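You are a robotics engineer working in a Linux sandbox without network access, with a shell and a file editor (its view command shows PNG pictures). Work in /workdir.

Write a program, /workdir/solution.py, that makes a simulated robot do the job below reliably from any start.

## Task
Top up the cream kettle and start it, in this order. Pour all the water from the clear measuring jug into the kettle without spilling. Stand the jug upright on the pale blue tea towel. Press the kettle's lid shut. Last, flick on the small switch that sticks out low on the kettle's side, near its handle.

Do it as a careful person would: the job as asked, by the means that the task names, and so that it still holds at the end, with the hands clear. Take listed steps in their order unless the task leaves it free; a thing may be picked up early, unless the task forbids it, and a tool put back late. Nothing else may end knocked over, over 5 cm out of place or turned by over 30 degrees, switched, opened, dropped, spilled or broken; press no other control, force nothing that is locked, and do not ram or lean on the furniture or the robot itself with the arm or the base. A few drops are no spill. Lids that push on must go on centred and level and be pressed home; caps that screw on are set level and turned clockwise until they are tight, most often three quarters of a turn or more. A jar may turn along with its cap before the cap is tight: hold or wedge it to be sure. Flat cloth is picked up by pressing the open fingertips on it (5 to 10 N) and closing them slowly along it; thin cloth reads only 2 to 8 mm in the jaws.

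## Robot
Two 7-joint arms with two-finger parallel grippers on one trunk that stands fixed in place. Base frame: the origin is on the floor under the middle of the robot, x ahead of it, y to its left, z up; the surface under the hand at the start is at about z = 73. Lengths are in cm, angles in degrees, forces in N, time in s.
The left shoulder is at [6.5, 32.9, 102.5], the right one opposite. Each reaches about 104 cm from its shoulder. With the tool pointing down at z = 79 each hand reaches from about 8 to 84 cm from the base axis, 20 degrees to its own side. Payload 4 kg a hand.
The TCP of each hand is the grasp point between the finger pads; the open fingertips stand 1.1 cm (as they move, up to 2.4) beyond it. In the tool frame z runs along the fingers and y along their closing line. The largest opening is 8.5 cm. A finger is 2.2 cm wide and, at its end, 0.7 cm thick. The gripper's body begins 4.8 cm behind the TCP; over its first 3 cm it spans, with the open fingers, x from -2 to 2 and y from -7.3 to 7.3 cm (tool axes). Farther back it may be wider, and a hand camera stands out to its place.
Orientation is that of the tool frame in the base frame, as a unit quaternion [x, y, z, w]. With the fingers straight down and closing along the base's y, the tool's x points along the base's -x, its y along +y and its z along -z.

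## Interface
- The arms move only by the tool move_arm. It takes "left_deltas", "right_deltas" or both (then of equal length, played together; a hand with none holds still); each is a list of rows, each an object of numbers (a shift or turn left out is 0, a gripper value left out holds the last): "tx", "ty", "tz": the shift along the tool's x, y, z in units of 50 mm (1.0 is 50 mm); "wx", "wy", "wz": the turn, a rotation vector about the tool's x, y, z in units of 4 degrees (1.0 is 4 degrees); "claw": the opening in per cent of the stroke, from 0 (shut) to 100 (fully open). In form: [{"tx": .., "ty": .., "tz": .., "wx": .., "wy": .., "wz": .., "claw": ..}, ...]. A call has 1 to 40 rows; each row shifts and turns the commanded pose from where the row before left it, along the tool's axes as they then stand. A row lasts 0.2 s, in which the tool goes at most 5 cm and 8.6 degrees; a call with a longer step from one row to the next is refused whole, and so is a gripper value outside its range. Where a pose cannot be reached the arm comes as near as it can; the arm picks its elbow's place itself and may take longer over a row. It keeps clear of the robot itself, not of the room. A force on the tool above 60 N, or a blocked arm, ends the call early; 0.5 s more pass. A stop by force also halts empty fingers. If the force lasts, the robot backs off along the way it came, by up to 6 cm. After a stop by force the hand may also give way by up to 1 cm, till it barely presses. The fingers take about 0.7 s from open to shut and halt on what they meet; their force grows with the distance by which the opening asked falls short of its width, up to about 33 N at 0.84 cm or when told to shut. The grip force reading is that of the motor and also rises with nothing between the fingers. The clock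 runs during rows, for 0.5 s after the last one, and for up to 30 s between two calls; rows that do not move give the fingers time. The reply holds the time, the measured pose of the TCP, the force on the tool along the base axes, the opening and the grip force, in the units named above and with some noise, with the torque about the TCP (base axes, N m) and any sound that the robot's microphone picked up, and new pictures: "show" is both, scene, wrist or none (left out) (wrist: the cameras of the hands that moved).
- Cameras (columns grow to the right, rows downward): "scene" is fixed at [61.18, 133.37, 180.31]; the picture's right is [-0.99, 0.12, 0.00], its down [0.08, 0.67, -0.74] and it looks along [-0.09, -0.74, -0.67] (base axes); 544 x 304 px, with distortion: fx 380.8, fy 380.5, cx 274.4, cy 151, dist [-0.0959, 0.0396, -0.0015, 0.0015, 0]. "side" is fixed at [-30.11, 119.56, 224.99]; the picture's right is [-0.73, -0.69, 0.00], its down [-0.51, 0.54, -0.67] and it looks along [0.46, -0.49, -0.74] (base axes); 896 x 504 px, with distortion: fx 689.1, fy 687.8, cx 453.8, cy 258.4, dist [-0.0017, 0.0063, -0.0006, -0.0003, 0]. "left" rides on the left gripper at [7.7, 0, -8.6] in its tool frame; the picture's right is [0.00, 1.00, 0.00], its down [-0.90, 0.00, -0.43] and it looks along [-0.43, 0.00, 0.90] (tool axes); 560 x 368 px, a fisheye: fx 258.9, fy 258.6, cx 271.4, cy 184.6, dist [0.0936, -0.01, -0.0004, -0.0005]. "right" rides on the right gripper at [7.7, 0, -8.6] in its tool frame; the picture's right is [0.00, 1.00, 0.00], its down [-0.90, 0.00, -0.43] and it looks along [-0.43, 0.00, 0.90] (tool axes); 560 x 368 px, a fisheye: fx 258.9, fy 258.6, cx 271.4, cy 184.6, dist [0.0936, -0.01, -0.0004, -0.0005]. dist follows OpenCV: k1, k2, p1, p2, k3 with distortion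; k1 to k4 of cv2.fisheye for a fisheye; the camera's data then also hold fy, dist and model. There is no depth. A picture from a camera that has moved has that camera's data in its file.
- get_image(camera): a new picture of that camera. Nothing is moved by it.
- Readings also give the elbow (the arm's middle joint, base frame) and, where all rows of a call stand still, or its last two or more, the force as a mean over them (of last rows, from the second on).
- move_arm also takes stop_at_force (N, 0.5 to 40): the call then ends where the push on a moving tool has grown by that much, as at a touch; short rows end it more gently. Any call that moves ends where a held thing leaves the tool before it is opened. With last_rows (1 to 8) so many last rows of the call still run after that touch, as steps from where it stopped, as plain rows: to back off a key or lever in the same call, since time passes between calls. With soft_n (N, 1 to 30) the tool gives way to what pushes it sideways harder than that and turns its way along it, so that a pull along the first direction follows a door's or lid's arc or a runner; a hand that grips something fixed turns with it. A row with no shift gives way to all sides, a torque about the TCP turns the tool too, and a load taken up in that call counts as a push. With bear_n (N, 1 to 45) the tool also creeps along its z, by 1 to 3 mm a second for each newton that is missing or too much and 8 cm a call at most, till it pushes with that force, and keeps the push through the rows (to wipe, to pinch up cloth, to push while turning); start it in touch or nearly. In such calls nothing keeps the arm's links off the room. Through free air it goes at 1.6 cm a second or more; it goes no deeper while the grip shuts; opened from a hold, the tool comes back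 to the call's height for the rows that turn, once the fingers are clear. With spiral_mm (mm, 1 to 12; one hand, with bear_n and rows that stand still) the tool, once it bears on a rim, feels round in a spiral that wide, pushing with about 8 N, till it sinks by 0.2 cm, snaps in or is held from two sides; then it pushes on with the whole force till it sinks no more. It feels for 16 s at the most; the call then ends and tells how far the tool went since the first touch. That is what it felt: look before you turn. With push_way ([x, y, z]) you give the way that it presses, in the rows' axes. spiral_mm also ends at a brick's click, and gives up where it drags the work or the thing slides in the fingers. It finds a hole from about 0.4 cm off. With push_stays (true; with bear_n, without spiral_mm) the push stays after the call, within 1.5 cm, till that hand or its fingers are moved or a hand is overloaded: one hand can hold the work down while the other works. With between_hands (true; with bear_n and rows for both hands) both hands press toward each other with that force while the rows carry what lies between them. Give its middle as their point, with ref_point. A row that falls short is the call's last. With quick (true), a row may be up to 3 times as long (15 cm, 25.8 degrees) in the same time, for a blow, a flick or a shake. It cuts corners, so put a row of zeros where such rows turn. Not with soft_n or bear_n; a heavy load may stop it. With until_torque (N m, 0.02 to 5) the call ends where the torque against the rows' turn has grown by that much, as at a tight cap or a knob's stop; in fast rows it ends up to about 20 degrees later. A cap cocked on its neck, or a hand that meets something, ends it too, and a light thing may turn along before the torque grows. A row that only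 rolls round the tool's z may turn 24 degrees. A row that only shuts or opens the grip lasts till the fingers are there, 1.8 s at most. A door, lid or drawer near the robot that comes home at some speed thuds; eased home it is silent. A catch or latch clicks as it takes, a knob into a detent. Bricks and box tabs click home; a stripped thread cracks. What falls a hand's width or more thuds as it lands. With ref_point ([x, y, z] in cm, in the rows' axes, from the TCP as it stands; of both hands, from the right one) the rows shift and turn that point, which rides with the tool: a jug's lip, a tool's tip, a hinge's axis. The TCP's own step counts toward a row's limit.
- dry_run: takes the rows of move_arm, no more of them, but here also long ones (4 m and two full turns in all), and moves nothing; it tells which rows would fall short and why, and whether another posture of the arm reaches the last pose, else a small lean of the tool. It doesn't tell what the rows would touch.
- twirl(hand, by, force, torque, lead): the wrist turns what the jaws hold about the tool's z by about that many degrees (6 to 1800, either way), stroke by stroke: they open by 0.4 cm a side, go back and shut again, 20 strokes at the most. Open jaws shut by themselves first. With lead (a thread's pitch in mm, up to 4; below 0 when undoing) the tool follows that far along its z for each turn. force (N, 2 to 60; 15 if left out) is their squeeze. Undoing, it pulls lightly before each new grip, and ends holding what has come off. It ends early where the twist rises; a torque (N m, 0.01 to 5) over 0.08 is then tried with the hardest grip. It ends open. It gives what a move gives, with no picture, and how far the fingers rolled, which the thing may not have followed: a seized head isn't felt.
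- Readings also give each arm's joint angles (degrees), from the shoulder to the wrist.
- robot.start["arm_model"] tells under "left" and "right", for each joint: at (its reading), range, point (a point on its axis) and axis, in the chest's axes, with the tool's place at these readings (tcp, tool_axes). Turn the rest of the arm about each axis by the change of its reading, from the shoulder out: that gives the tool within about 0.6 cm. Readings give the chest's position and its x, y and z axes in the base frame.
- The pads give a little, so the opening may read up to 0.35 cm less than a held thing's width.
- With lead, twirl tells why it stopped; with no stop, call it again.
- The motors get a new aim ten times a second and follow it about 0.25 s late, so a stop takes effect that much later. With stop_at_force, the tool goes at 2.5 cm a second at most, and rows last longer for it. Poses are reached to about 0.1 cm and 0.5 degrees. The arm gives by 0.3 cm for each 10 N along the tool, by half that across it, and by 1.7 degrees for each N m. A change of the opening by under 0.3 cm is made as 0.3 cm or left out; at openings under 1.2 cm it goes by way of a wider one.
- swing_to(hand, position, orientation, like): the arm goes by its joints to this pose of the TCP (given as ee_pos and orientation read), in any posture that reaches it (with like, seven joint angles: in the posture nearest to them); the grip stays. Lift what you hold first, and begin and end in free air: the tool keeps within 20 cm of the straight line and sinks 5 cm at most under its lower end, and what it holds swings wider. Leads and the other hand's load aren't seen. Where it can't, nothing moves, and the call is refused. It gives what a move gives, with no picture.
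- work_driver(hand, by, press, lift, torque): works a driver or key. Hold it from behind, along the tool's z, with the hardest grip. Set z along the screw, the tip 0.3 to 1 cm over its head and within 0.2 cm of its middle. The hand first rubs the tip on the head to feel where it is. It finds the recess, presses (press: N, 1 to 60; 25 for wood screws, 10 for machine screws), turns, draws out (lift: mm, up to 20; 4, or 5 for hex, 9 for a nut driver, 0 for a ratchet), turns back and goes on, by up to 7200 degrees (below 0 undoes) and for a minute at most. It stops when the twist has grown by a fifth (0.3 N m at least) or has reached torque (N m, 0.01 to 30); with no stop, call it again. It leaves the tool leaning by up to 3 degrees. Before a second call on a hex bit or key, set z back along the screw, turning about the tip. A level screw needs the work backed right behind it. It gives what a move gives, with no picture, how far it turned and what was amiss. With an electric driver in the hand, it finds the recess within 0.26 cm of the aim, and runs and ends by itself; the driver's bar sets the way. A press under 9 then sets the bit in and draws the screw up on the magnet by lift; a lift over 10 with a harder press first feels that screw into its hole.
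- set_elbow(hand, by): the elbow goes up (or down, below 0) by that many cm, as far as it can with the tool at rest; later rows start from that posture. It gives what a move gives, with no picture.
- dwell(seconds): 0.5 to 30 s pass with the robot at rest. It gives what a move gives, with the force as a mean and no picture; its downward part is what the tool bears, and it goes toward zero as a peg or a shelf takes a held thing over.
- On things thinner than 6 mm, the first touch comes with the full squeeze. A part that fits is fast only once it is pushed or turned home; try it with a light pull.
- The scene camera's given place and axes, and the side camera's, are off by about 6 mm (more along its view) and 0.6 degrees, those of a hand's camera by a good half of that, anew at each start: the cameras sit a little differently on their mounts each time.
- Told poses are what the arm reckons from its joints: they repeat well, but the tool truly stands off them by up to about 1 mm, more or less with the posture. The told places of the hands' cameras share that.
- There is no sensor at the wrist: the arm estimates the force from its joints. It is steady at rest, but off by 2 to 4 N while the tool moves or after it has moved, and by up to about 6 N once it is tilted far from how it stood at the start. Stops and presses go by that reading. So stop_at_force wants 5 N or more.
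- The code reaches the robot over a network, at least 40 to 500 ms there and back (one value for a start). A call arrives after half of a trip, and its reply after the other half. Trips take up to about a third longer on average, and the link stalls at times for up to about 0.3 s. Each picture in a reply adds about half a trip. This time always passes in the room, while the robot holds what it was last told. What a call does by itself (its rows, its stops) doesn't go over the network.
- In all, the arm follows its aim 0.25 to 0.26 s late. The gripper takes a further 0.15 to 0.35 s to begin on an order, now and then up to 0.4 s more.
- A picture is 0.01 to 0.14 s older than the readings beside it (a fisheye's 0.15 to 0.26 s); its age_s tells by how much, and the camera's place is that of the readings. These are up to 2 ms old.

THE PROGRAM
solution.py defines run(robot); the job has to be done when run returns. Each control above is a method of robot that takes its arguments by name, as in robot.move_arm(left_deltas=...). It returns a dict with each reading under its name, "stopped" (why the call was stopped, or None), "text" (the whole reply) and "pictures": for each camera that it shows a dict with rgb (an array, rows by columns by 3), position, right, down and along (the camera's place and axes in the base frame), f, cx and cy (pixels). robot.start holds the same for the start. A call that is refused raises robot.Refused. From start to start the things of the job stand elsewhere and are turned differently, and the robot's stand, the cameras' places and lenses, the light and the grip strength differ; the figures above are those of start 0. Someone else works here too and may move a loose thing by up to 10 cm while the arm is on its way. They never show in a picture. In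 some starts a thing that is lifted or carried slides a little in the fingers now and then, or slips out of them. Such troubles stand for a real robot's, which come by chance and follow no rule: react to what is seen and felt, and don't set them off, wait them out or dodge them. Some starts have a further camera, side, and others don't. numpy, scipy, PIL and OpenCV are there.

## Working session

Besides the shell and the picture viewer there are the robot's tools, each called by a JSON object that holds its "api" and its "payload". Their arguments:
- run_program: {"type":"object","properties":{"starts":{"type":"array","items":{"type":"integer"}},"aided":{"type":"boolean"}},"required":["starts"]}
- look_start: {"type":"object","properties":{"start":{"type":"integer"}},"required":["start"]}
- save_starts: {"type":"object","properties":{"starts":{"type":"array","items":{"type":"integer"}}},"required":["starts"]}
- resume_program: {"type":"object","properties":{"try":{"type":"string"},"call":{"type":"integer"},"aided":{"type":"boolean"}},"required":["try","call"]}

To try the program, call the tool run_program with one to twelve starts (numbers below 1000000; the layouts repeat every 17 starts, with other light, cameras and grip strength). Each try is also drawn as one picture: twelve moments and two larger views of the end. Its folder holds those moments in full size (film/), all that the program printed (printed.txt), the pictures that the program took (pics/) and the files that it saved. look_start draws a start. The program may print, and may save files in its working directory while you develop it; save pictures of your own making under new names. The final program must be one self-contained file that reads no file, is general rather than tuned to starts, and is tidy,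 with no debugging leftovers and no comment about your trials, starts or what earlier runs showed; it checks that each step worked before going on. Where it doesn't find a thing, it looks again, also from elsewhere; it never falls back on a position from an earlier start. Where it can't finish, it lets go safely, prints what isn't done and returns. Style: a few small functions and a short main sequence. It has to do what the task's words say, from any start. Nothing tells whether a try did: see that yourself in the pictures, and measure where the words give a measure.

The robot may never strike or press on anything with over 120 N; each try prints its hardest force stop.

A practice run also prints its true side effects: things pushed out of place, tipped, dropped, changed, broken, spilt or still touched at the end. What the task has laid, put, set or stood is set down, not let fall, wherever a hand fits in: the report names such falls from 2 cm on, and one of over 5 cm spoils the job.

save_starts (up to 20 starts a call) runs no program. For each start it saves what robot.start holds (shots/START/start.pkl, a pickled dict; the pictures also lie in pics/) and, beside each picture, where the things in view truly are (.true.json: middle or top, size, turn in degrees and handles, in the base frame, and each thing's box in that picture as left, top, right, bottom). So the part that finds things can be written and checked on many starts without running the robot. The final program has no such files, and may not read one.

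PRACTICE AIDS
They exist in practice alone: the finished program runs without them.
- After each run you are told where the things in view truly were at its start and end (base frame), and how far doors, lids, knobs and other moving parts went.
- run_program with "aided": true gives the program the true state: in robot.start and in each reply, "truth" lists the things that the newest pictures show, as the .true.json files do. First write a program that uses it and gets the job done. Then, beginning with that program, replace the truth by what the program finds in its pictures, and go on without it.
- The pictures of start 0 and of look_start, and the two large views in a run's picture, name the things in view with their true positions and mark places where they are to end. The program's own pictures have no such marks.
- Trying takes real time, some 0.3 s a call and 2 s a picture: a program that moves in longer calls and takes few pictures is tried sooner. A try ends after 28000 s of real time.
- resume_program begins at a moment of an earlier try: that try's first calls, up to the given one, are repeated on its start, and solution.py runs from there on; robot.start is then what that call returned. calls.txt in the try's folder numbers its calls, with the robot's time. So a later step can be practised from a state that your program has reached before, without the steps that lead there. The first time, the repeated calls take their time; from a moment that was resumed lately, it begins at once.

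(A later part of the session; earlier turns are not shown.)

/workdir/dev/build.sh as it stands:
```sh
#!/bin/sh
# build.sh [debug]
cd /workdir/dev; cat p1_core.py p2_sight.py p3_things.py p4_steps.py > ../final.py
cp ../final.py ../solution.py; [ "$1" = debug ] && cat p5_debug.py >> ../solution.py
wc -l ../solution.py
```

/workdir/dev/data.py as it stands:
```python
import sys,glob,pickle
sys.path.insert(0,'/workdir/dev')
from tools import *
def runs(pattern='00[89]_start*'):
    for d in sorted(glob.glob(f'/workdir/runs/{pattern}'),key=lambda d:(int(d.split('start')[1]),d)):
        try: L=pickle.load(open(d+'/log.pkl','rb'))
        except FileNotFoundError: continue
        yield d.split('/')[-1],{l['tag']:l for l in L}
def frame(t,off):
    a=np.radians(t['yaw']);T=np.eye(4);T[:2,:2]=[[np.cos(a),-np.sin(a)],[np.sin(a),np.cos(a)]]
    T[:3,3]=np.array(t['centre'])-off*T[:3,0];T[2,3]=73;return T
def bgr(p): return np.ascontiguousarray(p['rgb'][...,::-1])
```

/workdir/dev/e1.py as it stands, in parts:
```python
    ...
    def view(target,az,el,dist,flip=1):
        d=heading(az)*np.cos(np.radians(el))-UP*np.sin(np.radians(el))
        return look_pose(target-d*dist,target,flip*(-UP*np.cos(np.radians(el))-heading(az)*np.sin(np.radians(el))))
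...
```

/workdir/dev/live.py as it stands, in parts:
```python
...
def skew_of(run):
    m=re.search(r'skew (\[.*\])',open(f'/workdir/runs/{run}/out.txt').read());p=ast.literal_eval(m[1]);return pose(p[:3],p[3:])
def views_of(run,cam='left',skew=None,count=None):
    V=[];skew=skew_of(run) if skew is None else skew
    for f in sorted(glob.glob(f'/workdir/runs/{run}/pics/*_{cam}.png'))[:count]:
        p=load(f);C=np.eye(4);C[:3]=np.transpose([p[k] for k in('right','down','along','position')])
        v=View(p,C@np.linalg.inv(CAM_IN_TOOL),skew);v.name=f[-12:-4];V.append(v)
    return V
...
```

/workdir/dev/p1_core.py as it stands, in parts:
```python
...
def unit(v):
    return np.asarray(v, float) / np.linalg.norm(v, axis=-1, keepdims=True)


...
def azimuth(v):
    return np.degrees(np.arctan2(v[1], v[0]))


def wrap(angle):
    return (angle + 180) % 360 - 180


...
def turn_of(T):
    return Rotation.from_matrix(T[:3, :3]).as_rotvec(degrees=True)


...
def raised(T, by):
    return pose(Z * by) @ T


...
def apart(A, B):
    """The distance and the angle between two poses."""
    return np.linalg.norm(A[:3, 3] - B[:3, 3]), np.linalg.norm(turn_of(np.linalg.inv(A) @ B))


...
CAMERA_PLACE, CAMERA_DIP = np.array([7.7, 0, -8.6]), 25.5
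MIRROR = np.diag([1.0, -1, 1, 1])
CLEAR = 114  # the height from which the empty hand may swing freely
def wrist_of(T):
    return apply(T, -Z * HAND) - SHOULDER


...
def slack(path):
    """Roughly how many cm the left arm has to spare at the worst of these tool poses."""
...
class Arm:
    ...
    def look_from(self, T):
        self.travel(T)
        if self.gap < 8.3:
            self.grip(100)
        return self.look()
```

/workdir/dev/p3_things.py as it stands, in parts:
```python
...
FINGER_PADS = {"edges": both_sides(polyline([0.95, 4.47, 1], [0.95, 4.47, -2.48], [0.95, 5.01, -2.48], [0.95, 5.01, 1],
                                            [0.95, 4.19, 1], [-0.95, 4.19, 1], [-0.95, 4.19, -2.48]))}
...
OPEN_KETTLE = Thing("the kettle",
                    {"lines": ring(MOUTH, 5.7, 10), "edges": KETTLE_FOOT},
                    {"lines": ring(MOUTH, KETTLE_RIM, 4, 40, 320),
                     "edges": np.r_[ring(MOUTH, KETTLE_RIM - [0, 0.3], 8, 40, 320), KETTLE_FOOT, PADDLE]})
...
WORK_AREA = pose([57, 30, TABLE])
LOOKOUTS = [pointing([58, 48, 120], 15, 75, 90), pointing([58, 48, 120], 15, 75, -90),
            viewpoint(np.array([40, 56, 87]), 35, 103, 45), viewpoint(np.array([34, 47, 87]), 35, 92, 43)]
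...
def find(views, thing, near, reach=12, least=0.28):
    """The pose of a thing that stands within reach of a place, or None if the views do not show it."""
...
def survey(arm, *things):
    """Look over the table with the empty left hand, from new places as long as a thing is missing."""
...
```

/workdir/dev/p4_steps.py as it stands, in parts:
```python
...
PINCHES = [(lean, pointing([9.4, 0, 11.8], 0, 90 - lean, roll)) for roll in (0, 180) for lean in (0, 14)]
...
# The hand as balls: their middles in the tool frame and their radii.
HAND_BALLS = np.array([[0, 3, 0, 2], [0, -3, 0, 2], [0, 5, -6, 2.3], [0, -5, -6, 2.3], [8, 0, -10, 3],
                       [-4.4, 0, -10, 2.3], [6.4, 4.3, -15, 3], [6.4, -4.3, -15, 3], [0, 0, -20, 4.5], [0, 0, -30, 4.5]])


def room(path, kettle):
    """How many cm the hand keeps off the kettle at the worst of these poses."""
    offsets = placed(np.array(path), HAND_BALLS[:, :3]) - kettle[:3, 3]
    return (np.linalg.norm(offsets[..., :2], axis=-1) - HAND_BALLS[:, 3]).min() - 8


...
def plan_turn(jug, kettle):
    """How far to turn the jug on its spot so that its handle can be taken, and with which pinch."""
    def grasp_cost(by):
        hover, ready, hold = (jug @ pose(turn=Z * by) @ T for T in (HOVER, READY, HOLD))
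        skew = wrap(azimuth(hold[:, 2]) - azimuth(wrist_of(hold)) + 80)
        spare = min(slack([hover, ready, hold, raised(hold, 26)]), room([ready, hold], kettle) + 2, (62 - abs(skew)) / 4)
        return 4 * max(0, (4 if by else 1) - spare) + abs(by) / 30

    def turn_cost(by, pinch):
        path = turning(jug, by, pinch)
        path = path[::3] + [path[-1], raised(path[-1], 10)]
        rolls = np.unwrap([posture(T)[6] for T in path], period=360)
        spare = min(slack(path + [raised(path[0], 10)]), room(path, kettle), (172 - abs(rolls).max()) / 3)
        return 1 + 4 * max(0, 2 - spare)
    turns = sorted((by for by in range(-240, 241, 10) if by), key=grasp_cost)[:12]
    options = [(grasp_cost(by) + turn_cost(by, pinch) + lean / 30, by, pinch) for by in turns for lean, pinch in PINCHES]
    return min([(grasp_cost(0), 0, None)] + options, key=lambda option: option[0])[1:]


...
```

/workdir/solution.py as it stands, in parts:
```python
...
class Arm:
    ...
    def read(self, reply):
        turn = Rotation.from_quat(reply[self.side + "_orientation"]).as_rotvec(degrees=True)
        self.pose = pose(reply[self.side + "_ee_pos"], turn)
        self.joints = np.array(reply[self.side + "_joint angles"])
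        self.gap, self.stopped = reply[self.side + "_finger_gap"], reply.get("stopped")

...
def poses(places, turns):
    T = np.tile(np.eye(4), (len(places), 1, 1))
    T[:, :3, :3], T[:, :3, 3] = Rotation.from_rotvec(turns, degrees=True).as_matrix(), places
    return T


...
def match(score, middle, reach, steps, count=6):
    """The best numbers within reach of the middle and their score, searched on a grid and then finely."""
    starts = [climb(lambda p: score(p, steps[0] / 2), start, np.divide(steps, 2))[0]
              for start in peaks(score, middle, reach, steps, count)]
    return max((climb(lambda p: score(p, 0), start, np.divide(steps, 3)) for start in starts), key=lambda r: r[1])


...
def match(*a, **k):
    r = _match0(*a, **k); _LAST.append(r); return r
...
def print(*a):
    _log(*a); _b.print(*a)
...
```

{"api": "run_program", "payload": {"starts": [1735,1736,1737,1738,1739,1740,1741,1742]}}

```text
start 1735: the program ran to its end; ended at 328 s after 106 calls; force stops 0; side effects: none; picture: runs/014_start1735/film.png
truly, at the start (base frame, cm): measuring jug middle [46.8, 54.9, 80.2], turned -171.0 degrees; kettle middle [72.0, 50.6, 84.4], turned -90.0 degrees; tea towel middle [49.9, -25.1, 73.1], its own corners [[62.8, -7.1, 73.1], [33.0, -12.1, 73.1], [37.5, -42.2, 73.1], [67.3, -37.1, 73.1]], 100% lying open; kettle lid middle [72.1, 48.4, 100.2], turned to 82.0 degrees (shut 0.0, open 82.0); kettle switch middle [62.4, 48.2, 76.8], turned to 0.0 degrees (shut 0.0, open 14.0); mug middle [34.0, 13.0, 77.7], turned -140.0 degrees; mug middle [37.0, 30.0, 77.7], turned 180.0 degrees
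truly, at the end (base frame, cm): measuring jug middle [51.4, -24.5, 80.3], turned 19.0 degrees; kettle middle [72.0, 50.6, 84.4], turned -90.0 degrees; tea towel middle [49.9, -25.1, 73.1], its own corners [[62.8, -7.1, 73.1], [33.0, -12.1, 73.1], [37.5, -42.2, 73.1], [67.3, -37.1, 73.1]], 100% lying open; kettle lid middle [72.1, 53.4, 94.5], turned to -0.0 degrees (shut 0.0, open 82.0); kettle switch middle [62.5, 48.3, 75.8], turned to 14.0 degrees (shut 0.0, open 14.0); flask cup middle [80.0, 20.0, 96.2], turned -90.0 degrees; mug middle [37.0, 30.0, 77.7], turned 180.0 degrees; mug middle [52.1, 20.0, 77.7], turned -100.0 degrees; kettle base middle [72.0, 53.8, 74.1], turned -90.0 degrees; vacuum flask middle [80.0, 20.0, 85.6], turned -90.0 degrees
truly, parts that move: kettle lid turns from 0 (shut) to 82 (open) degrees: 82 at the start, -0 to 82 on the way, -0 at the end; kettle switch turns from 0 (shut) to 14 (open) degrees: 0 at the start, 0 to 14 on the way, 14 at the end; floor fan vanes turns from 0 (shut) to 180 (open) degrees: 0 at the start, 0 to 0 on the way, 0 at the end
Trying again: the fingers missed the jug's handle
Done: the kettle is topped up, shut and switched on, and the jug stands on the towel.

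start 1736: the program ran to its end; ended at 148 s after 55 calls; force stops 0; side effects: none; picture: runs/014_start1736/film.png
truly, at the start (base frame, cm): measuring jug middle [54.4, 61.9, 80.2], turned 33.0 degrees; kettle middle [77.0, 50.6, 84.4], turned -90.0 degrees; tea towel middle [54.9, -25.1, 73.1], its own corners [[67.8, -7.1, 73.1], [38.0, -12.1, 73.1], [42.5, -42.2, 73.1], [72.3, -37.1, 73.1]], 100% lying open; kettle lid middle [77.1, 48.4, 100.2], turned to 82.0 degrees (shut 0.0, open 82.0); kettle switch middle [67.4, 48.2, 76.8], turned to 0.0 degrees (shut 0.0, open 14.0)
truly, at the end (base frame, cm): measuring jug middle [53.8, 62.2, 80.2], turned 74.0 degrees; kettle middle [77.0, 50.6, 84.4], turned -90.0 degrees; tea towel middle [54.9, -25.1, 73.1], its own corners [[67.8, -7.1, 73.1], [38.0, -12.1, 73.1], [42.5, -42.2, 73.1], [72.3, -37.1, 73.1]], 100% lying open; kettle lid middle [77.1, 48.4, 100.2], turned to 82.0 degrees (shut 0.0, open 82.0); kettle switch middle [67.4, 48.2, 76.8], turned to 0.0 degrees (shut 0.0, open 14.0); floor fan vanes middle [32.2, 112.6, 99.0], turned to 0.0 degrees (shut 0.0, open 180.0)
truly, parts that move: kettle lid turns from 0 (shut) to 82 (open) degrees: 82 at the start, 82 to 82 on the way, 82 at the end; kettle switch turns from 0 (shut) to 14 (open) degrees: 0 at the start, 0 to 0 on the way, 0 at the end; floor fan vanes turns from 0 (shut) to 180 (open) degrees: 0 at the start, 0 to 0 on the way, 0 at the end
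Stopped because the kettle was not found. Not done: pour the water, stand the jug on the towel, shut the lid, switch the kettle on.

start 1737: the program ran to its end; ended at 201 s after 67 calls; force stops 0; side effects: none; picture: runs/014_start1737/film.png
truly, at the start (base frame, cm): measuring jug middle [43.9, 66.7, 80.2], turned -167.0 degrees; kettle middle [72.0, 55.6, 84.4], turned -90.0 degrees; tea towel middle [49.9, -20.1, 73.1], its own corners [[62.8, -2.1, 73.1], [33.0, -7.1, 73.1], [37.5, -37.2, 73.1], [67.3, -32.1, 73.1]], 100% lying open; kettle lid middle [72.1, 53.4, 100.2], turned to 82.0 degrees (shut 0.0, open 82.0); kettle switch middle [62.4, 53.2, 76.8], turned to 0.0 degrees (shut 0.0, open 14.0); mug middle [37.5, 18.0, 77.7], turned -140.0 degrees; mug middle [40.6, 35.0, 77.7], turned 180.0 degrees
truly, at the end (base frame, cm): measuring jug middle [45.0, 68.2, 80.2], turned 117.0 degrees; kettle middle [72.0, 55.6, 84.4], turned -90.0 degrees; tea towel middle [49.9, -20.1, 73.1], its own corners [[62.8, -2.1, 73.1], [33.0, -7.1, 73.1], [37.5, -37.2, 73.1], [67.3, -32.1, 73.1]], 100% lying open; kettle lid middle [72.1, 53.4, 100.2], turned to 82.0 degrees (shut 0.0, open 82.0); kettle switch middle [62.4, 53.2, 76.8], turned to 0.0 degrees (shut 0.0, open 14.0)
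truly, parts that move: kettle lid turns from 0 (shut) to 82 (open) degrees: 82 at the start, 82 to 82 on the way, 82 at the end; kettle switch turns from 0 (shut) to 14 (open) degrees: 0 at the start, 0 to 0 on the way, 0 at the end; floor fan vanes turns from 0 (shut) to 180 (open) degrees: 0 at the start, 0 to 0 on the way, 0 at the end
Stopped because the towel was not found. Not done: stand the jug on the towel, shut the lid, switch the kettle on.

start 1738: the program ran to its end; ended at 291 s after 108 calls; force stops 0; side effects: none; picture: runs/014_start1738/film.png
truly, at the start (base frame, cm): measuring jug middle [48.7, 65.7, 80.2], turned 65.0 degrees; kettle middle [72.0, 55.6, 84.4], turned -90.0 degrees; tea towel middle [49.9, -20.1, 73.1], its own corners [[62.8, -2.1, 73.1], [33.0, -7.1, 73.1], [37.5, -37.2, 73.1], [67.3, -32.1, 73.1]], 100% lying open; kettle lid middle [72.1, 53.4, 100.2], turned to 82.0 degrees (shut 0.0, open 82.0); kettle switch middle [62.4, 53.2, 76.8], turned to 0.0 degrees (shut 0.0, open 14.0); mug middle [45.0, 43.1, 77.7], turned 180.0 degrees; mug middle [42.0, 26.1, 77.7], turned -140.0 degrees
truly, at the end (base frame, cm): measuring jug middle [50.7, -19.3, 80.3], turned 19.0 degrees; kettle middle [72.0, 55.6, 84.4], turned -90.0 degrees; tea towel middle [49.9, -20.1, 73.1], its own corners [[62.8, -2.1, 73.1], [33.0, -7.1, 73.1], [37.5, -37.2, 73.1], [67.3, -32.1, 73.1]], 100% lying open; kettle lid middle [72.1, 58.4, 94.5], turned to -0.0 degrees (shut 0.0, open 82.0); kettle switch middle [62.5, 53.3, 75.8], turned to 14.0 degrees (shut 0.0, open 14.0); mug middle [45.0, 43.1, 77.7], turned 180.0 degrees; mug middle [60.0, 33.1, 77.7], turned -100.0 degrees; flask cup middle [80.0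, 25.0, 96.2], turned -90.0 degrees; mug middle [42.0, 26.1, 77.7], turned -140.0 degrees; kettle base middle [72.0, 58.8, 74.1], turned -90.0 degrees; vacuum flask middle [80.0, 25.0, 85.6], turned -90.0 degrees
truly, parts that move: kettle lid turns from 0 (shut) to 82 (open) degrees: 82 at the start, -0 to 82 on the way, -0 at the end; kettle switch turns from 0 (shut) to 14 (open) degrees: 0 at the start, 0 to 14 on the way, 14 at the end; floor fan vanes turns from 0 (shut) to 180 (open) degrees: 0 at the start, 0 to 0 on the way, 0 at the end
Trying again: the lid is not shut
Done: the kettle is topped up, shut and switched on, and the jug stands on the towel.

start 1739: the program ran to its end; ended at 297 s after 108 calls; force stops 0; side effects: none; picture: runs/014_start1739/film.png
truly, at the start (base frame, cm): measuring jug middle [38.9, 54.9, 80.2], turned -136.0 degrees; kettle middle [72.0, 50.6, 84.4], turned -90.0 degrees; tea towel middle [49.9, -25.1, 73.1], its own corners [[62.8, -7.1, 73.1], [33.0, -12.1, 73.1], [37.5, -42.2, 73.1], [67.3, -37.1, 73.1]], 100% lying open; kettle lid middle [72.1, 48.4, 100.2], turned to 82.0 degrees (shut 0.0, open 82.0); kettle switch middle [62.4, 48.2, 76.8], turned to 0.0 degrees (shut 0.0, open 14.0); mug middle [38.0, 13.0, 77.7], turned -140.0 degrees; mug middle [41.1, 30.0, 77.7], turned 180.0 degrees
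truly, at the end (base frame, cm): measuring jug middle [50.5, -24.7, 80.3], turned 16.0 degrees; kettle middle [72.0, 50.6, 84.4], turned -90.0 degrees; tea towel middle [49.9, -25.1, 73.1], its own corners [[62.8, -7.1, 73.1], [33.0, -12.1, 73.1], [37.5, -42.2, 73.1], [67.3, -37.1, 73.1]], 100% lying open; kettle lid middle [72.1, 53.4, 94.5], turned to -0.0 degrees (shut 0.0, open 82.0); kettle switch middle [62.5, 48.3, 75.9], turned to 14.0 degrees (shut 0.0, open 14.0); mug middle [41.1, 30.0, 77.7], turned 180.0 degrees; flask cup middle [80.0, 20.0, 96.2], turned -90.0 degrees; mug middle [56.1, 20.0, 77.7], turned -100.0 degrees; kettle base middle [72.0, 53.8, 74.1], turned -90.0 degrees; vacuum flask middle [80.0, 20.0, 85.6], turned -90.0 degrees
truly, parts that move: kettle lid turns from 0 (shut) to 82 (open) degrees: 82 at the start, -0 to 82 on the way, -0 at the end; kettle switch turns from 0 (shut) to 14 (open) degrees: 0 at the start, 0 to 14 on the way, 14 at the end
Trying again: the switch's lamp is not lit
Done: the kettle is topped up, shut and switched on, and the jug stands on the towel.

start 1740: the program ran to its end; ended at 337 s after 116 calls; force stops 0; side effects: none; picture: runs/014_start1740/film.png
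truly, at the start (base frame, cm): measuring jug middle [54.5, 62.4, 80.2], turned 118.0 degrees; kettle middle [77.0, 50.6, 84.4], turned -90.0 degrees; tea towel middle [54.9, -25.1, 73.1], its own corners [[67.8, -7.1, 73.1], [38.0, -12.1, 73.1], [42.5, -42.2, 73.1], [72.3, -37.1, 73.1]], 100% lying open; kettle lid middle [77.1, 48.4, 100.2], turned to 82.0 degrees (shut 0.0, open 82.0); kettle switch middle [67.4, 48.2, 76.8], turned to 0.0 degrees (shut 0.0, open 14.0); mug middle [37.7, 13.0, 77.7], turned -140.0 degrees
truly, at the end (base frame, cm): measuring jug middle [55.4, -24.0, 80.3], turned 21.0 degrees; kettle middle [77.0, 50.6, 84.4], turned -90.0 degrees; tea towel middle [54.9, -25.1, 73.1], its own corners [[67.8, -7.1, 73.1], [38.0, -12.1, 73.1], [42.5, -42.2, 73.1], [72.3, -37.1, 73.1]], 100% lying open; kettle lid middle [77.1, 53.4, 94.5], turned to -0.0 degrees (shut 0.0, open 82.0); kettle switch middle [67.5, 48.3, 75.8], turned to 14.0 degrees (shut 0.0, open 14.0); flask cup middle [85.0, 20.0, 96.2], turned -90.0 degrees; mug middle [40.7, 30.0, 77.7], turned 180.0 degrees; mug middle [55.7, 20.0, 77.7], turned -100.0 degrees; kettle base middle [77.0, 53.8, 74.1], turned -90.0 degrees; vacuum flask middle [85.0, 20.0, 85.6], turned -90.0 degrees
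truly, parts that move: kettle lid turns from 0 (shut) to 82 (open) degrees: 82 at the start, -0 to 82 on the way, -0 at the end; kettle switch turns from 0 (shut) to 14 (open) degrees: 0 at the start, 0 to 14 on the way, 14 at the end; floor fan vanes turns from 0 (shut) to 180 (open) degrees: 0 at the start, 0 to 0 on the way, 0 at the end
Trying again: the jug is not in the hand
Done: the kettle is topped up, shut and switched on, and the jug stands on the towel.

start 1741: the program ran to its end; ended at 255 s after 98 calls; force stops 0; side effects: none; picture: runs/014_start1741/film.png
truly, at the start (base frame, cm): measuring jug middle [34.0, 51.1, 80.2], turned 4.0 degrees; kettle middle [72.0, 50.6, 84.4], turned -90.0 degrees; tea towel middle [49.9, -25.1, 73.1], its own corners [[62.8, -7.1, 73.1], [33.0, -12.1, 73.1], [37.5, -42.2, 73.1], [67.3, -37.1, 73.1]], 100% lying open; kettle lid middle [72.1, 48.4, 100.2], turned to 82.0 degrees (shut 0.0, open 82.0); kettle switch middle [62.4, 48.2, 76.8], turned to 0.0 degrees (shut 0.0, open 14.0); mug middle [42.0, 3.1, 77.7], turned -140.0 degrees
truly, at the end (base frame, cm): measuring jug middle [49.9, -24.2, 80.3], turned 16.0 degrees; kettle middle [72.0, 50.6, 84.4], turned -90.0 degrees; tea towel middle [49.9, -25.1, 73.1], its own corners [[62.8, -7.1, 73.1], [33.0, -12.1, 73.1], [37.5, -42.2, 73.1], [67.3, -37.1, 73.1]], 100% lying open; kettle lid middle [72.1, 53.4, 94.5], turned to -0.0 degrees (shut 0.0, open 82.0); kettle switch middle [62.5, 48.3, 75.9], turned to 14.0 degrees (shut 0.0, open 14.0); flask cup middle [80.0, 20.0, 96.2], turned -90.0 degrees; mug middle [45.0, 20.1, 77.7], turned 180.0 degrees; kettle base middle [72.0, 53.8, 74.1], turned -90.0 degrees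; vacuum flask middle [80.0, 20.0, 85.6], turned -90.0 degrees
truly, parts that move: kettle lid turns from 0 (shut) to 82 (open) degrees: 82 at the start, -0 to 82 on the way, -0 at the end; kettle switch turns from 0 (shut) to 14 (open) degrees: 0 at the start, 0 to 14 on the way, 14 at the end
Done: the kettle is topped up, shut and switched on, and the jug stands on the towel.

start 1742: the program ran to its end; ended at 304 s after 101 calls; force stops 0; side effects: none; picture: runs/014_start1742/film.png
truly, at the start (base frame, cm): measuring jug middle [35.9, 61.8, 80.2], turned 156.0 degrees; kettle middle [72.0, 50.6, 84.4], turned -90.0 degrees; tea towel middle [49.9, -25.1, 73.1], its own corners [[62.8, -7.1, 73.1], [33.0, -12.1, 73.1], [37.5, -42.2, 73.1], [67.3, -37.1, 73.1]], 100% lying open; kettle lid middle [72.1, 48.4, 100.2], turned to 82.0 degrees (shut 0.0, open 82.0); kettle switch middle [62.4, 48.2, 76.8], turned to 0.0 degrees (shut 0.0, open 14.0)
truly, at the end (base frame, cm): measuring jug middle [50.4, -24.8, 80.3], turned 18.0 degrees; kettle middle [72.0, 50.6, 84.4], turned -90.0 degrees; tea towel middle [49.9, -25.1, 73.1], its own corners [[62.8, -7.1, 73.1], [33.0, -12.1, 73.1], [37.5, -42.2, 73.1], [67.3, -37.1, 73.1]], 100% lying open; kettle lid middle [72.1, 53.4, 94.5], turned to -0.0 degrees (shut 0.0, open 82.0); kettle switch middle [62.5, 48.3, 75.8], turned to 14.0 degrees (shut 0.0, open 14.0); mug middle [45.0, 41.5, 77.7], turned 180.0 degrees; mug middle [60.0, 31.4, 77.7], turned -100.0 degrees; flask cup middle [80.0, 20.0, 96.2], turned -90.0 degrees; mug middle [42.0, 24.4, 77.7], turned -140.0 degrees; kettle base middle [72.0, 53.8, 74.1], turned -90.0 degrees; vacuum flask middle [80.0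, 20.0, 85.6], turned -90.0 degrees
truly, parts that move: kettle lid turns from 0 (shut) to 82 (open) degrees: 82 at the start, -0 to 82 on the way, -0 at the end; kettle switch turns from 0 (shut) to 14 (open) degrees: 0 at the start, 0 to 14 on the way, 14 at the end; floor fan vanes turns from 0 (shut) to 180 (open) degrees: 0 at the start, 0 to 0 on the way, 0 at the end
Trying again: the jug is not where it was
Done: the kettle is topped up, shut and switched on, and the jug stands on the towel.
```

```bash
cd /workdir; grep -h -E "FAULT|Trying|touch 10 " runs/014_start173[5678]/out.txt | head -30; grep -A8 "Trying" runs/014_start1738/out.txt | grep find; dev/build.sh; python3 -m pyflakes solution.py 2>&1 | head; awk 'length>120{print FILENAME": "FNR": "length}' solution.py; python3 - <<'E'
import ast,re
s=open('/workdir/solution.py').read();t=ast.parse(s)
names=[n.name for n in ast.walk(t) if isinstance(n,(ast.FunctionDef,ast.ClassDef))]+[x.id for n in t.body if isinstance(n,ast.Assign) for x in ast.walk(n.targets[0]) if isinstance(x,ast.Name)]
print('used once:',[n for n in names if len(re.findall(r'\b'+n+r'\b',s))<2])
print('longest:',sorted([(n.end_lineno-n.lineno+1,n.name) for n in ast.walk(t) if isinstance(n,ast.FunctionDef)])[-6:])
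E
sed -n '/^def find(/,/^def confirm/p' solution.py
```

```text
FAULT pinch_miss
touch 10 False above end -0.01
Trying again: the fingers missed the jug's handle
touch 10 False above end 0.02
touch 10 True above end 1.93
touch 10 False above end 0.06
FAULT no_kettle
FAULT no_kettle
FAULT no_kettle
touch 10 False above end 0.0
FAULT towel [ 49.4 -20.2   9.4] 0.87
FAULT towel [ 49.4 -19.3   6.9] 0.77
FAULT towel [ 50.5 -19.6  12.8] 0.76
FAULT towel [ 49.5 -19.3   8.6] 0.86
touch 10 False above end -0.01
FAULT lid_skip
touch 10 False above end 0.0
Trying again: the lid is not shut
touch 10 True above end 1.89
find find the kettle [71.94, 58.54, -90.08] score 0.4 next 0.02 cpu 5.6
find find the kettle [71.97, 58.67, -90.0] score 0.77 next 0.38 cpu 0.9
790 ../solution.py
python3.13: No module named pyflakes
solution.py: 512: 121
solution.py: 530: 121
solution.py: 540: 121
used once: ['run']
longest: [(15, 'take_jug'), (16, 'set_down'), (17, 'in_hand'), (17, 'plan_turn'), (20, 'run'), (26, 'calibrate')]
def find(views, thing, near, reach=12, least=0.28):
    """The pose of a thing that stands within reach of a place, or None if the views do not show it."""
    def score(outline):
        return lambda numbers, slop: np.mean([view.support(outline, on_table(numbers), slop) for view in views], 0)
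    expected = np.r_[near[:2, 3], azimuth(near[:, 0])]
    fits = [match(score(thing.outline), expected, [0.9, 0.9, 6], [0.3, 0.3, 2])]
    fits += [match(score(thing.outline), spot, [0.4, 0.4, 180], [0.4, 0.4, 4])
             for spot in peaks(score(thing.rings), expected, [reach, reach, 0], [0.5, 0.5, 1], 4)]
    numbers, support = max(fits, key=lambda fit: fit[1])
    return on_table(numbers[None])[0] if support > least else None


def calibrate(arm):
    """Find the left camera's skew.

    The finger pads show its shift and roll; its tilt is the one at which opposite looks at the kettle agree.
    """
    def shifts(numbers):
        return poses(numbers[:, :3] @ axes, numbers[:, 3:] * axes[2])

    def tilts(numbers):
        return poses(0 * numbers[:, :3], numbers[:, :2] @ axes[:2])

    def pads_score(numbers, slop):
        return np.mean([view.support(FINGER_PADS, view.tool @ shifts(numbers), slop) for view in views], 0)

    def kettle_score(numbers, slop):
        places = poses(numbers[:, 2:] @ [X, Y], 0 * numbers[:, :3]) @ kettle
        return np.mean([view.support(OPEN_KETTLE.outline, view.tool @ arm.skew @ tilts(numbers)
                                     @ np.linalg.inv(view.tool) @ places, slop) for view in views], 0)
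    axes = unit([np.cross(CAMERA_PLACE, Y), Y, -CAMERA_PLACE])
    views = [arm.look_from(LOOKOUTS[1]), arm.look_from(LOOKOUTS[0])]
    arm.skew = shifts(match(pads_score, np.zeros(4), [1.2, 1.2, 1.6, 0], [0.12, 0.12, 0.4, 0.6])[0][None])[0]
    kettle = find(views[:1], OPEN_KETTLE, WORK_AREA, 46)
    if kettle is not None:
        numbers, support = match(kettle_score, np.zeros(4), [1.2] * 4, [0.4] * 4)
        if support > 0.4:
            arm.skew = arm.skew @ tilts(numbers[None])[0]


def survey(arm, *things):
    """Look over the table with the empty left hand, from new places as long as a thing is missing."""
    for turn in (0, -15, 10, -35):
        views = [arm.look_from(pose(SHOULDER, Z * turn) @ pose(-SHOULDER) @ lookout) for lookout in LOOKOUTS]
        found = [find(views, thing, WORK_AREA, 46, 0.22) for thing in things]
        missing = [thing.name for thing, place in zip(things, found) if place is None]
        if not missing:
            return found
    raise Trouble(f"{missing[0]} was not found")


def confirm(arm, thing, place, cm, degrees):
```

View /workdir/runs/013_start1719/film.png

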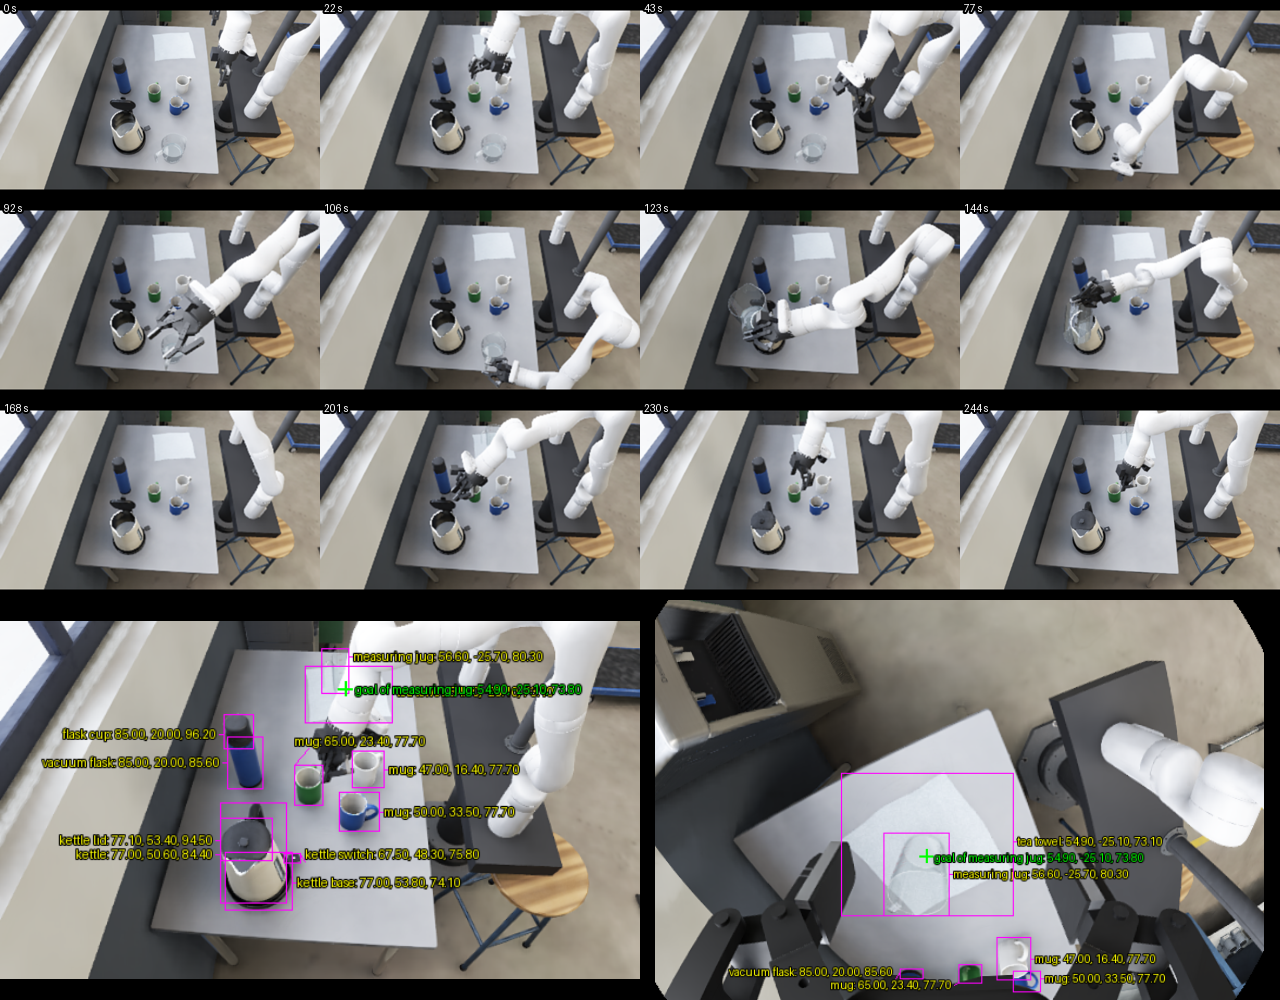

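```bash
cd /workdir && python3 - <<'E'
def sub(f,a,b):
    s=open(f).read();assert s.count(a)==1,(f,a,s.count(a));open(f,'w').write(s.replace(a,b))
f='dev/p3_things.py'
s=open(f).read()
a=s.index('def calibrate(');b=s.index('def survey(')
s=s[:a]+'''def camera_shift(views):
    """The camera's skew that puts the pads of the open fingers where the views show them."""
    def skews(numbers):
        return poses(numbers[:, :3] @ SIGHT_AXES, numbers[:, 3:] * SIGHT_AXES[2])

    def score(numbers, slop):
        return np.mean([view.support(FINGER_PADS, view.tool @ skews(numbers), slop) for view in views], 0)
    numbers, _ = match(score, np.zeros(4), [1.2, 1.2, 1.6, 0], [0.12, 0.12, 0.4, 0.6])
    return skews(numbers[None])[0]


def camera_tilt(views, skew, kettle):
    """The skew, tilted about the fingers so that views from opposite sides agree on the kettle's place."""
    def skews(numbers):
        return skew @ poses(0 * numbers[:, :3], numbers[:, :2] @ SIGHT_AXES[:2])

    def score(numbers, slop):
        places = poses(numbers[:, 2:] @ [X, Y], 0 * numbers[:, :3]) @ kettle
        seeming = [view.tool @ skews(numbers) @ np.linalg.inv(view.tool) @ places for view in views]
        return np.mean([view.support(OPEN_KETTLE.outline, T, slop) for view, T in zip(views, seeming)], 0)
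    numbers, support = match(score, np.zeros(4), [1.2, 1.2, 1.6, 1.6], [0.4] * 4)
    return skews(numbers[None])[0] if support > 0.4 else skew


def calibrate(arm):
    """Find how the left camera sits off its told place."""
    views = [arm.look_from(LOOKOUTS[1]), arm.look_from(LOOKOUTS[0])]
    skew, kettle = camera_shift(views), find(views[:1], OPEN_KETTLE, WORK_AREA, 46)
    arm.skew = skew if kettle is None else camera_tilt(views, skew, kettle)


'''+s[b:]
open(f,'w').write(s)
sub('dev/p1_core.py','''MIRROR = np''','''SIGHT_AXES = unit([np.cross(CAMERA_PLACE, Y), Y, -CAMERA_PLACE])  # across and along the camera's line to the TCP
MIRROR = np''')
f='dev/p4_steps.py'
sub(f,'''HAND_BALLS = np.array([[0, 3, 0, 2], [0, -3, 0, 2], [0, 5, -6, 2.3], [0, -5, -6, 2.3], [8, 0, -10, 3],
                       [-4.4, 0, -10, 2.3], [6.4, 4.3, -15, 3], [6.4, -4.3, -15, 3], [0, 0, -20, 4.5], [0, 0, -30, 4.5]])
''','''HAND_BALLS = np.array([[0, 3, 0, 2], [0, -3, 0, 2], [0, 5, -6, 2.3], [0, -5, -6, 2.3],
                       [8, 0, -10, 3], [-4.4, 0, -10, 2.3], [6.4, 4.3, -15, 3], [6.4, -4.3, -15, 3],
                       [0, 0, -20, 4.5], [0, 0, -30, 4.5]])
''')
sub(f,'''        skew = wrap(azimuth(hold[:, 2]) - azimuth(wrist_of(hold)) + 80)
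        spare = min(slack([hover, ready, hold, raised(hold, 26)]), room([ready, hold], kettle) + 2, (62 - abs(skew)) / 4)
''','''        aslant = wrap(azimuth(hold[:, 2]) - azimuth(wrist_of(hold)) + 80)
        spare = min(slack([hover, ready, hold, raised(hold, 26)]), room([ready, hold], kettle) + 2,
                    (62 - abs(aslant)) / 4)
''')
sub(f,'''    options = [(grasp_cost(by) + turn_cost(by, pinch) + lean / 30, by, pinch) for by in turns for lean, pinch in PINCHES]
''','''    options = [(grasp_cost(by) + turn_cost(by, pinch) + lean / 30, by, pinch)
               for by in turns for lean, pinch in PINCHES]
''')
E
dev/build.sh; awk 'length>120{print FILENAME": "FNR": "length}' solution.py; grep -n -i -E "debug|truth|open\(|start [0-9]|trial run|_log" solution.py
cat > tmp/t4.py <<'E'
import sys;sys.path.insert(0,'/workdir/dev')
from live import *
for r in sorted(glob.glob('/workdir/runs/01[34]*'))[::2]:
    r=r.split('/')[-1];V=views_of(r,skew=np.eye(4),count=3)[1:]
    S=camera_tilt(V,camera_shift(V),find(V[:1],OPEN_KETTLE,WORK_AREA,46));O=skew_of(r)
    print(r,np.r_[S[:3,3],turn_of(S)],np.round(apart(S,O),2))
E
python3 tmp/t4.py; md5sum solution.py
```

```text
797 ../solution.py
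013_start1713 [-0.29 -0.05  0.24  0.01  0.43 -0.16] [0.09 0.22]
013_start1718 [ 0.15 -0.04 -0.72  0.1  -0.29 -0.28] [0.1  0.28]
013_start1720 [-0.08 -0.11 -0.77  0.41 -0.09 -0.06] [0.09 0.17]
013_start1722 [-0.47 -0.14  0.45 -0.16 -0.33  0.12] [0.07 0.21]
013_start1726 [-0.12  0.3   0.6  -0.16  0.5  -0.37] [0.11 0.22]
013_start1728 [ 0.21  0.13 -0.31 -0.07 -0.1  -0.23] [0.09 0.23]
014_start1735 [ 0.08  0.04 -0.02 -0.28  0.08 -0.32] [0.09 0.2 ]
014_start1737 [-0.49  0.17 -0.26 -0.17  0.08  0.02] [0.09 0.17]
014_start1739 [-0.46 -0.4  -0.1  -0.26  0.29 -0.05] [0.09 0.43]
014_start1741 [ 0.34  0.18  0.02  0.34  0.5  -0.47] [0.1  0.21]
aaec1fcc1e9a890668609b708f736ea4  solution.py
```

```bash
cd /workdir && cat > tmp/t4.py <<'E'
import sys;sys.path.insert(0,'/workdir/dev')
from live import *
old={};exec(open('/workdir/runs/013_start1713/solution.py').read().split('# ---- development')[0],old)
for r in sorted(glob.glob('/workdir/runs/01[34]*'))[::3]:
    r=r.split('/')[-1];V=views_of(r,skew=np.eye(4),count=3)[1:]
    S=camera_tilt(V,camera_shift(V),find(V[:1],OPEN_KETTLE,WORK_AREA,46))
    class A:
        it=iter(V)
        def look_from(s,T): return next(s.it)
    a=A();old['calibrate'](a);D=S@np.linalg.inv(skew_of(r))
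    print(r,'new vs old code, same views',np.round(apart(S,a.skew),3),'| offline minus logged',np.r_[D[:3,3],turn_of(D)])
E
python3 tmp/t4.py
```

```text
013_start1713 new vs old code, same views [0. 0.] | offline minus logged [-0.05 -0.07 -0.04 -0.11  0.06 -0.18]
013_start1719 new vs old code, same views [0. 0.] | offline minus logged [-0.06 -0.07 -0.02 -0.12  0.11 -0.19]
013_start1722 new vs old code, same views [0. 0.] | offline minus logged [-0.05 -0.04 -0.01 -0.09  0.08  0.17]
013_start1727 new vs old code, same views [0. 0.] | offline minus logged [-0.06 -0.1   0.   -0.16  0.09 -0.5 ]
014_start1735 new vs old code, same views [0. 0.] | offline minus logged [-0.06 -0.06 -0.03 -0.1   0.1  -0.14]
014_start1738 new vs old code, same views [0. 0.] | offline minus logged [-0.05 -0.06 -0.02 -0.09  0.06 -0.11]
014_start1741 new vs old code, same views [0. 0.] | offline minus logged [-0.05 -0.07 -0.06 -0.11  0.1  -0.14]
```

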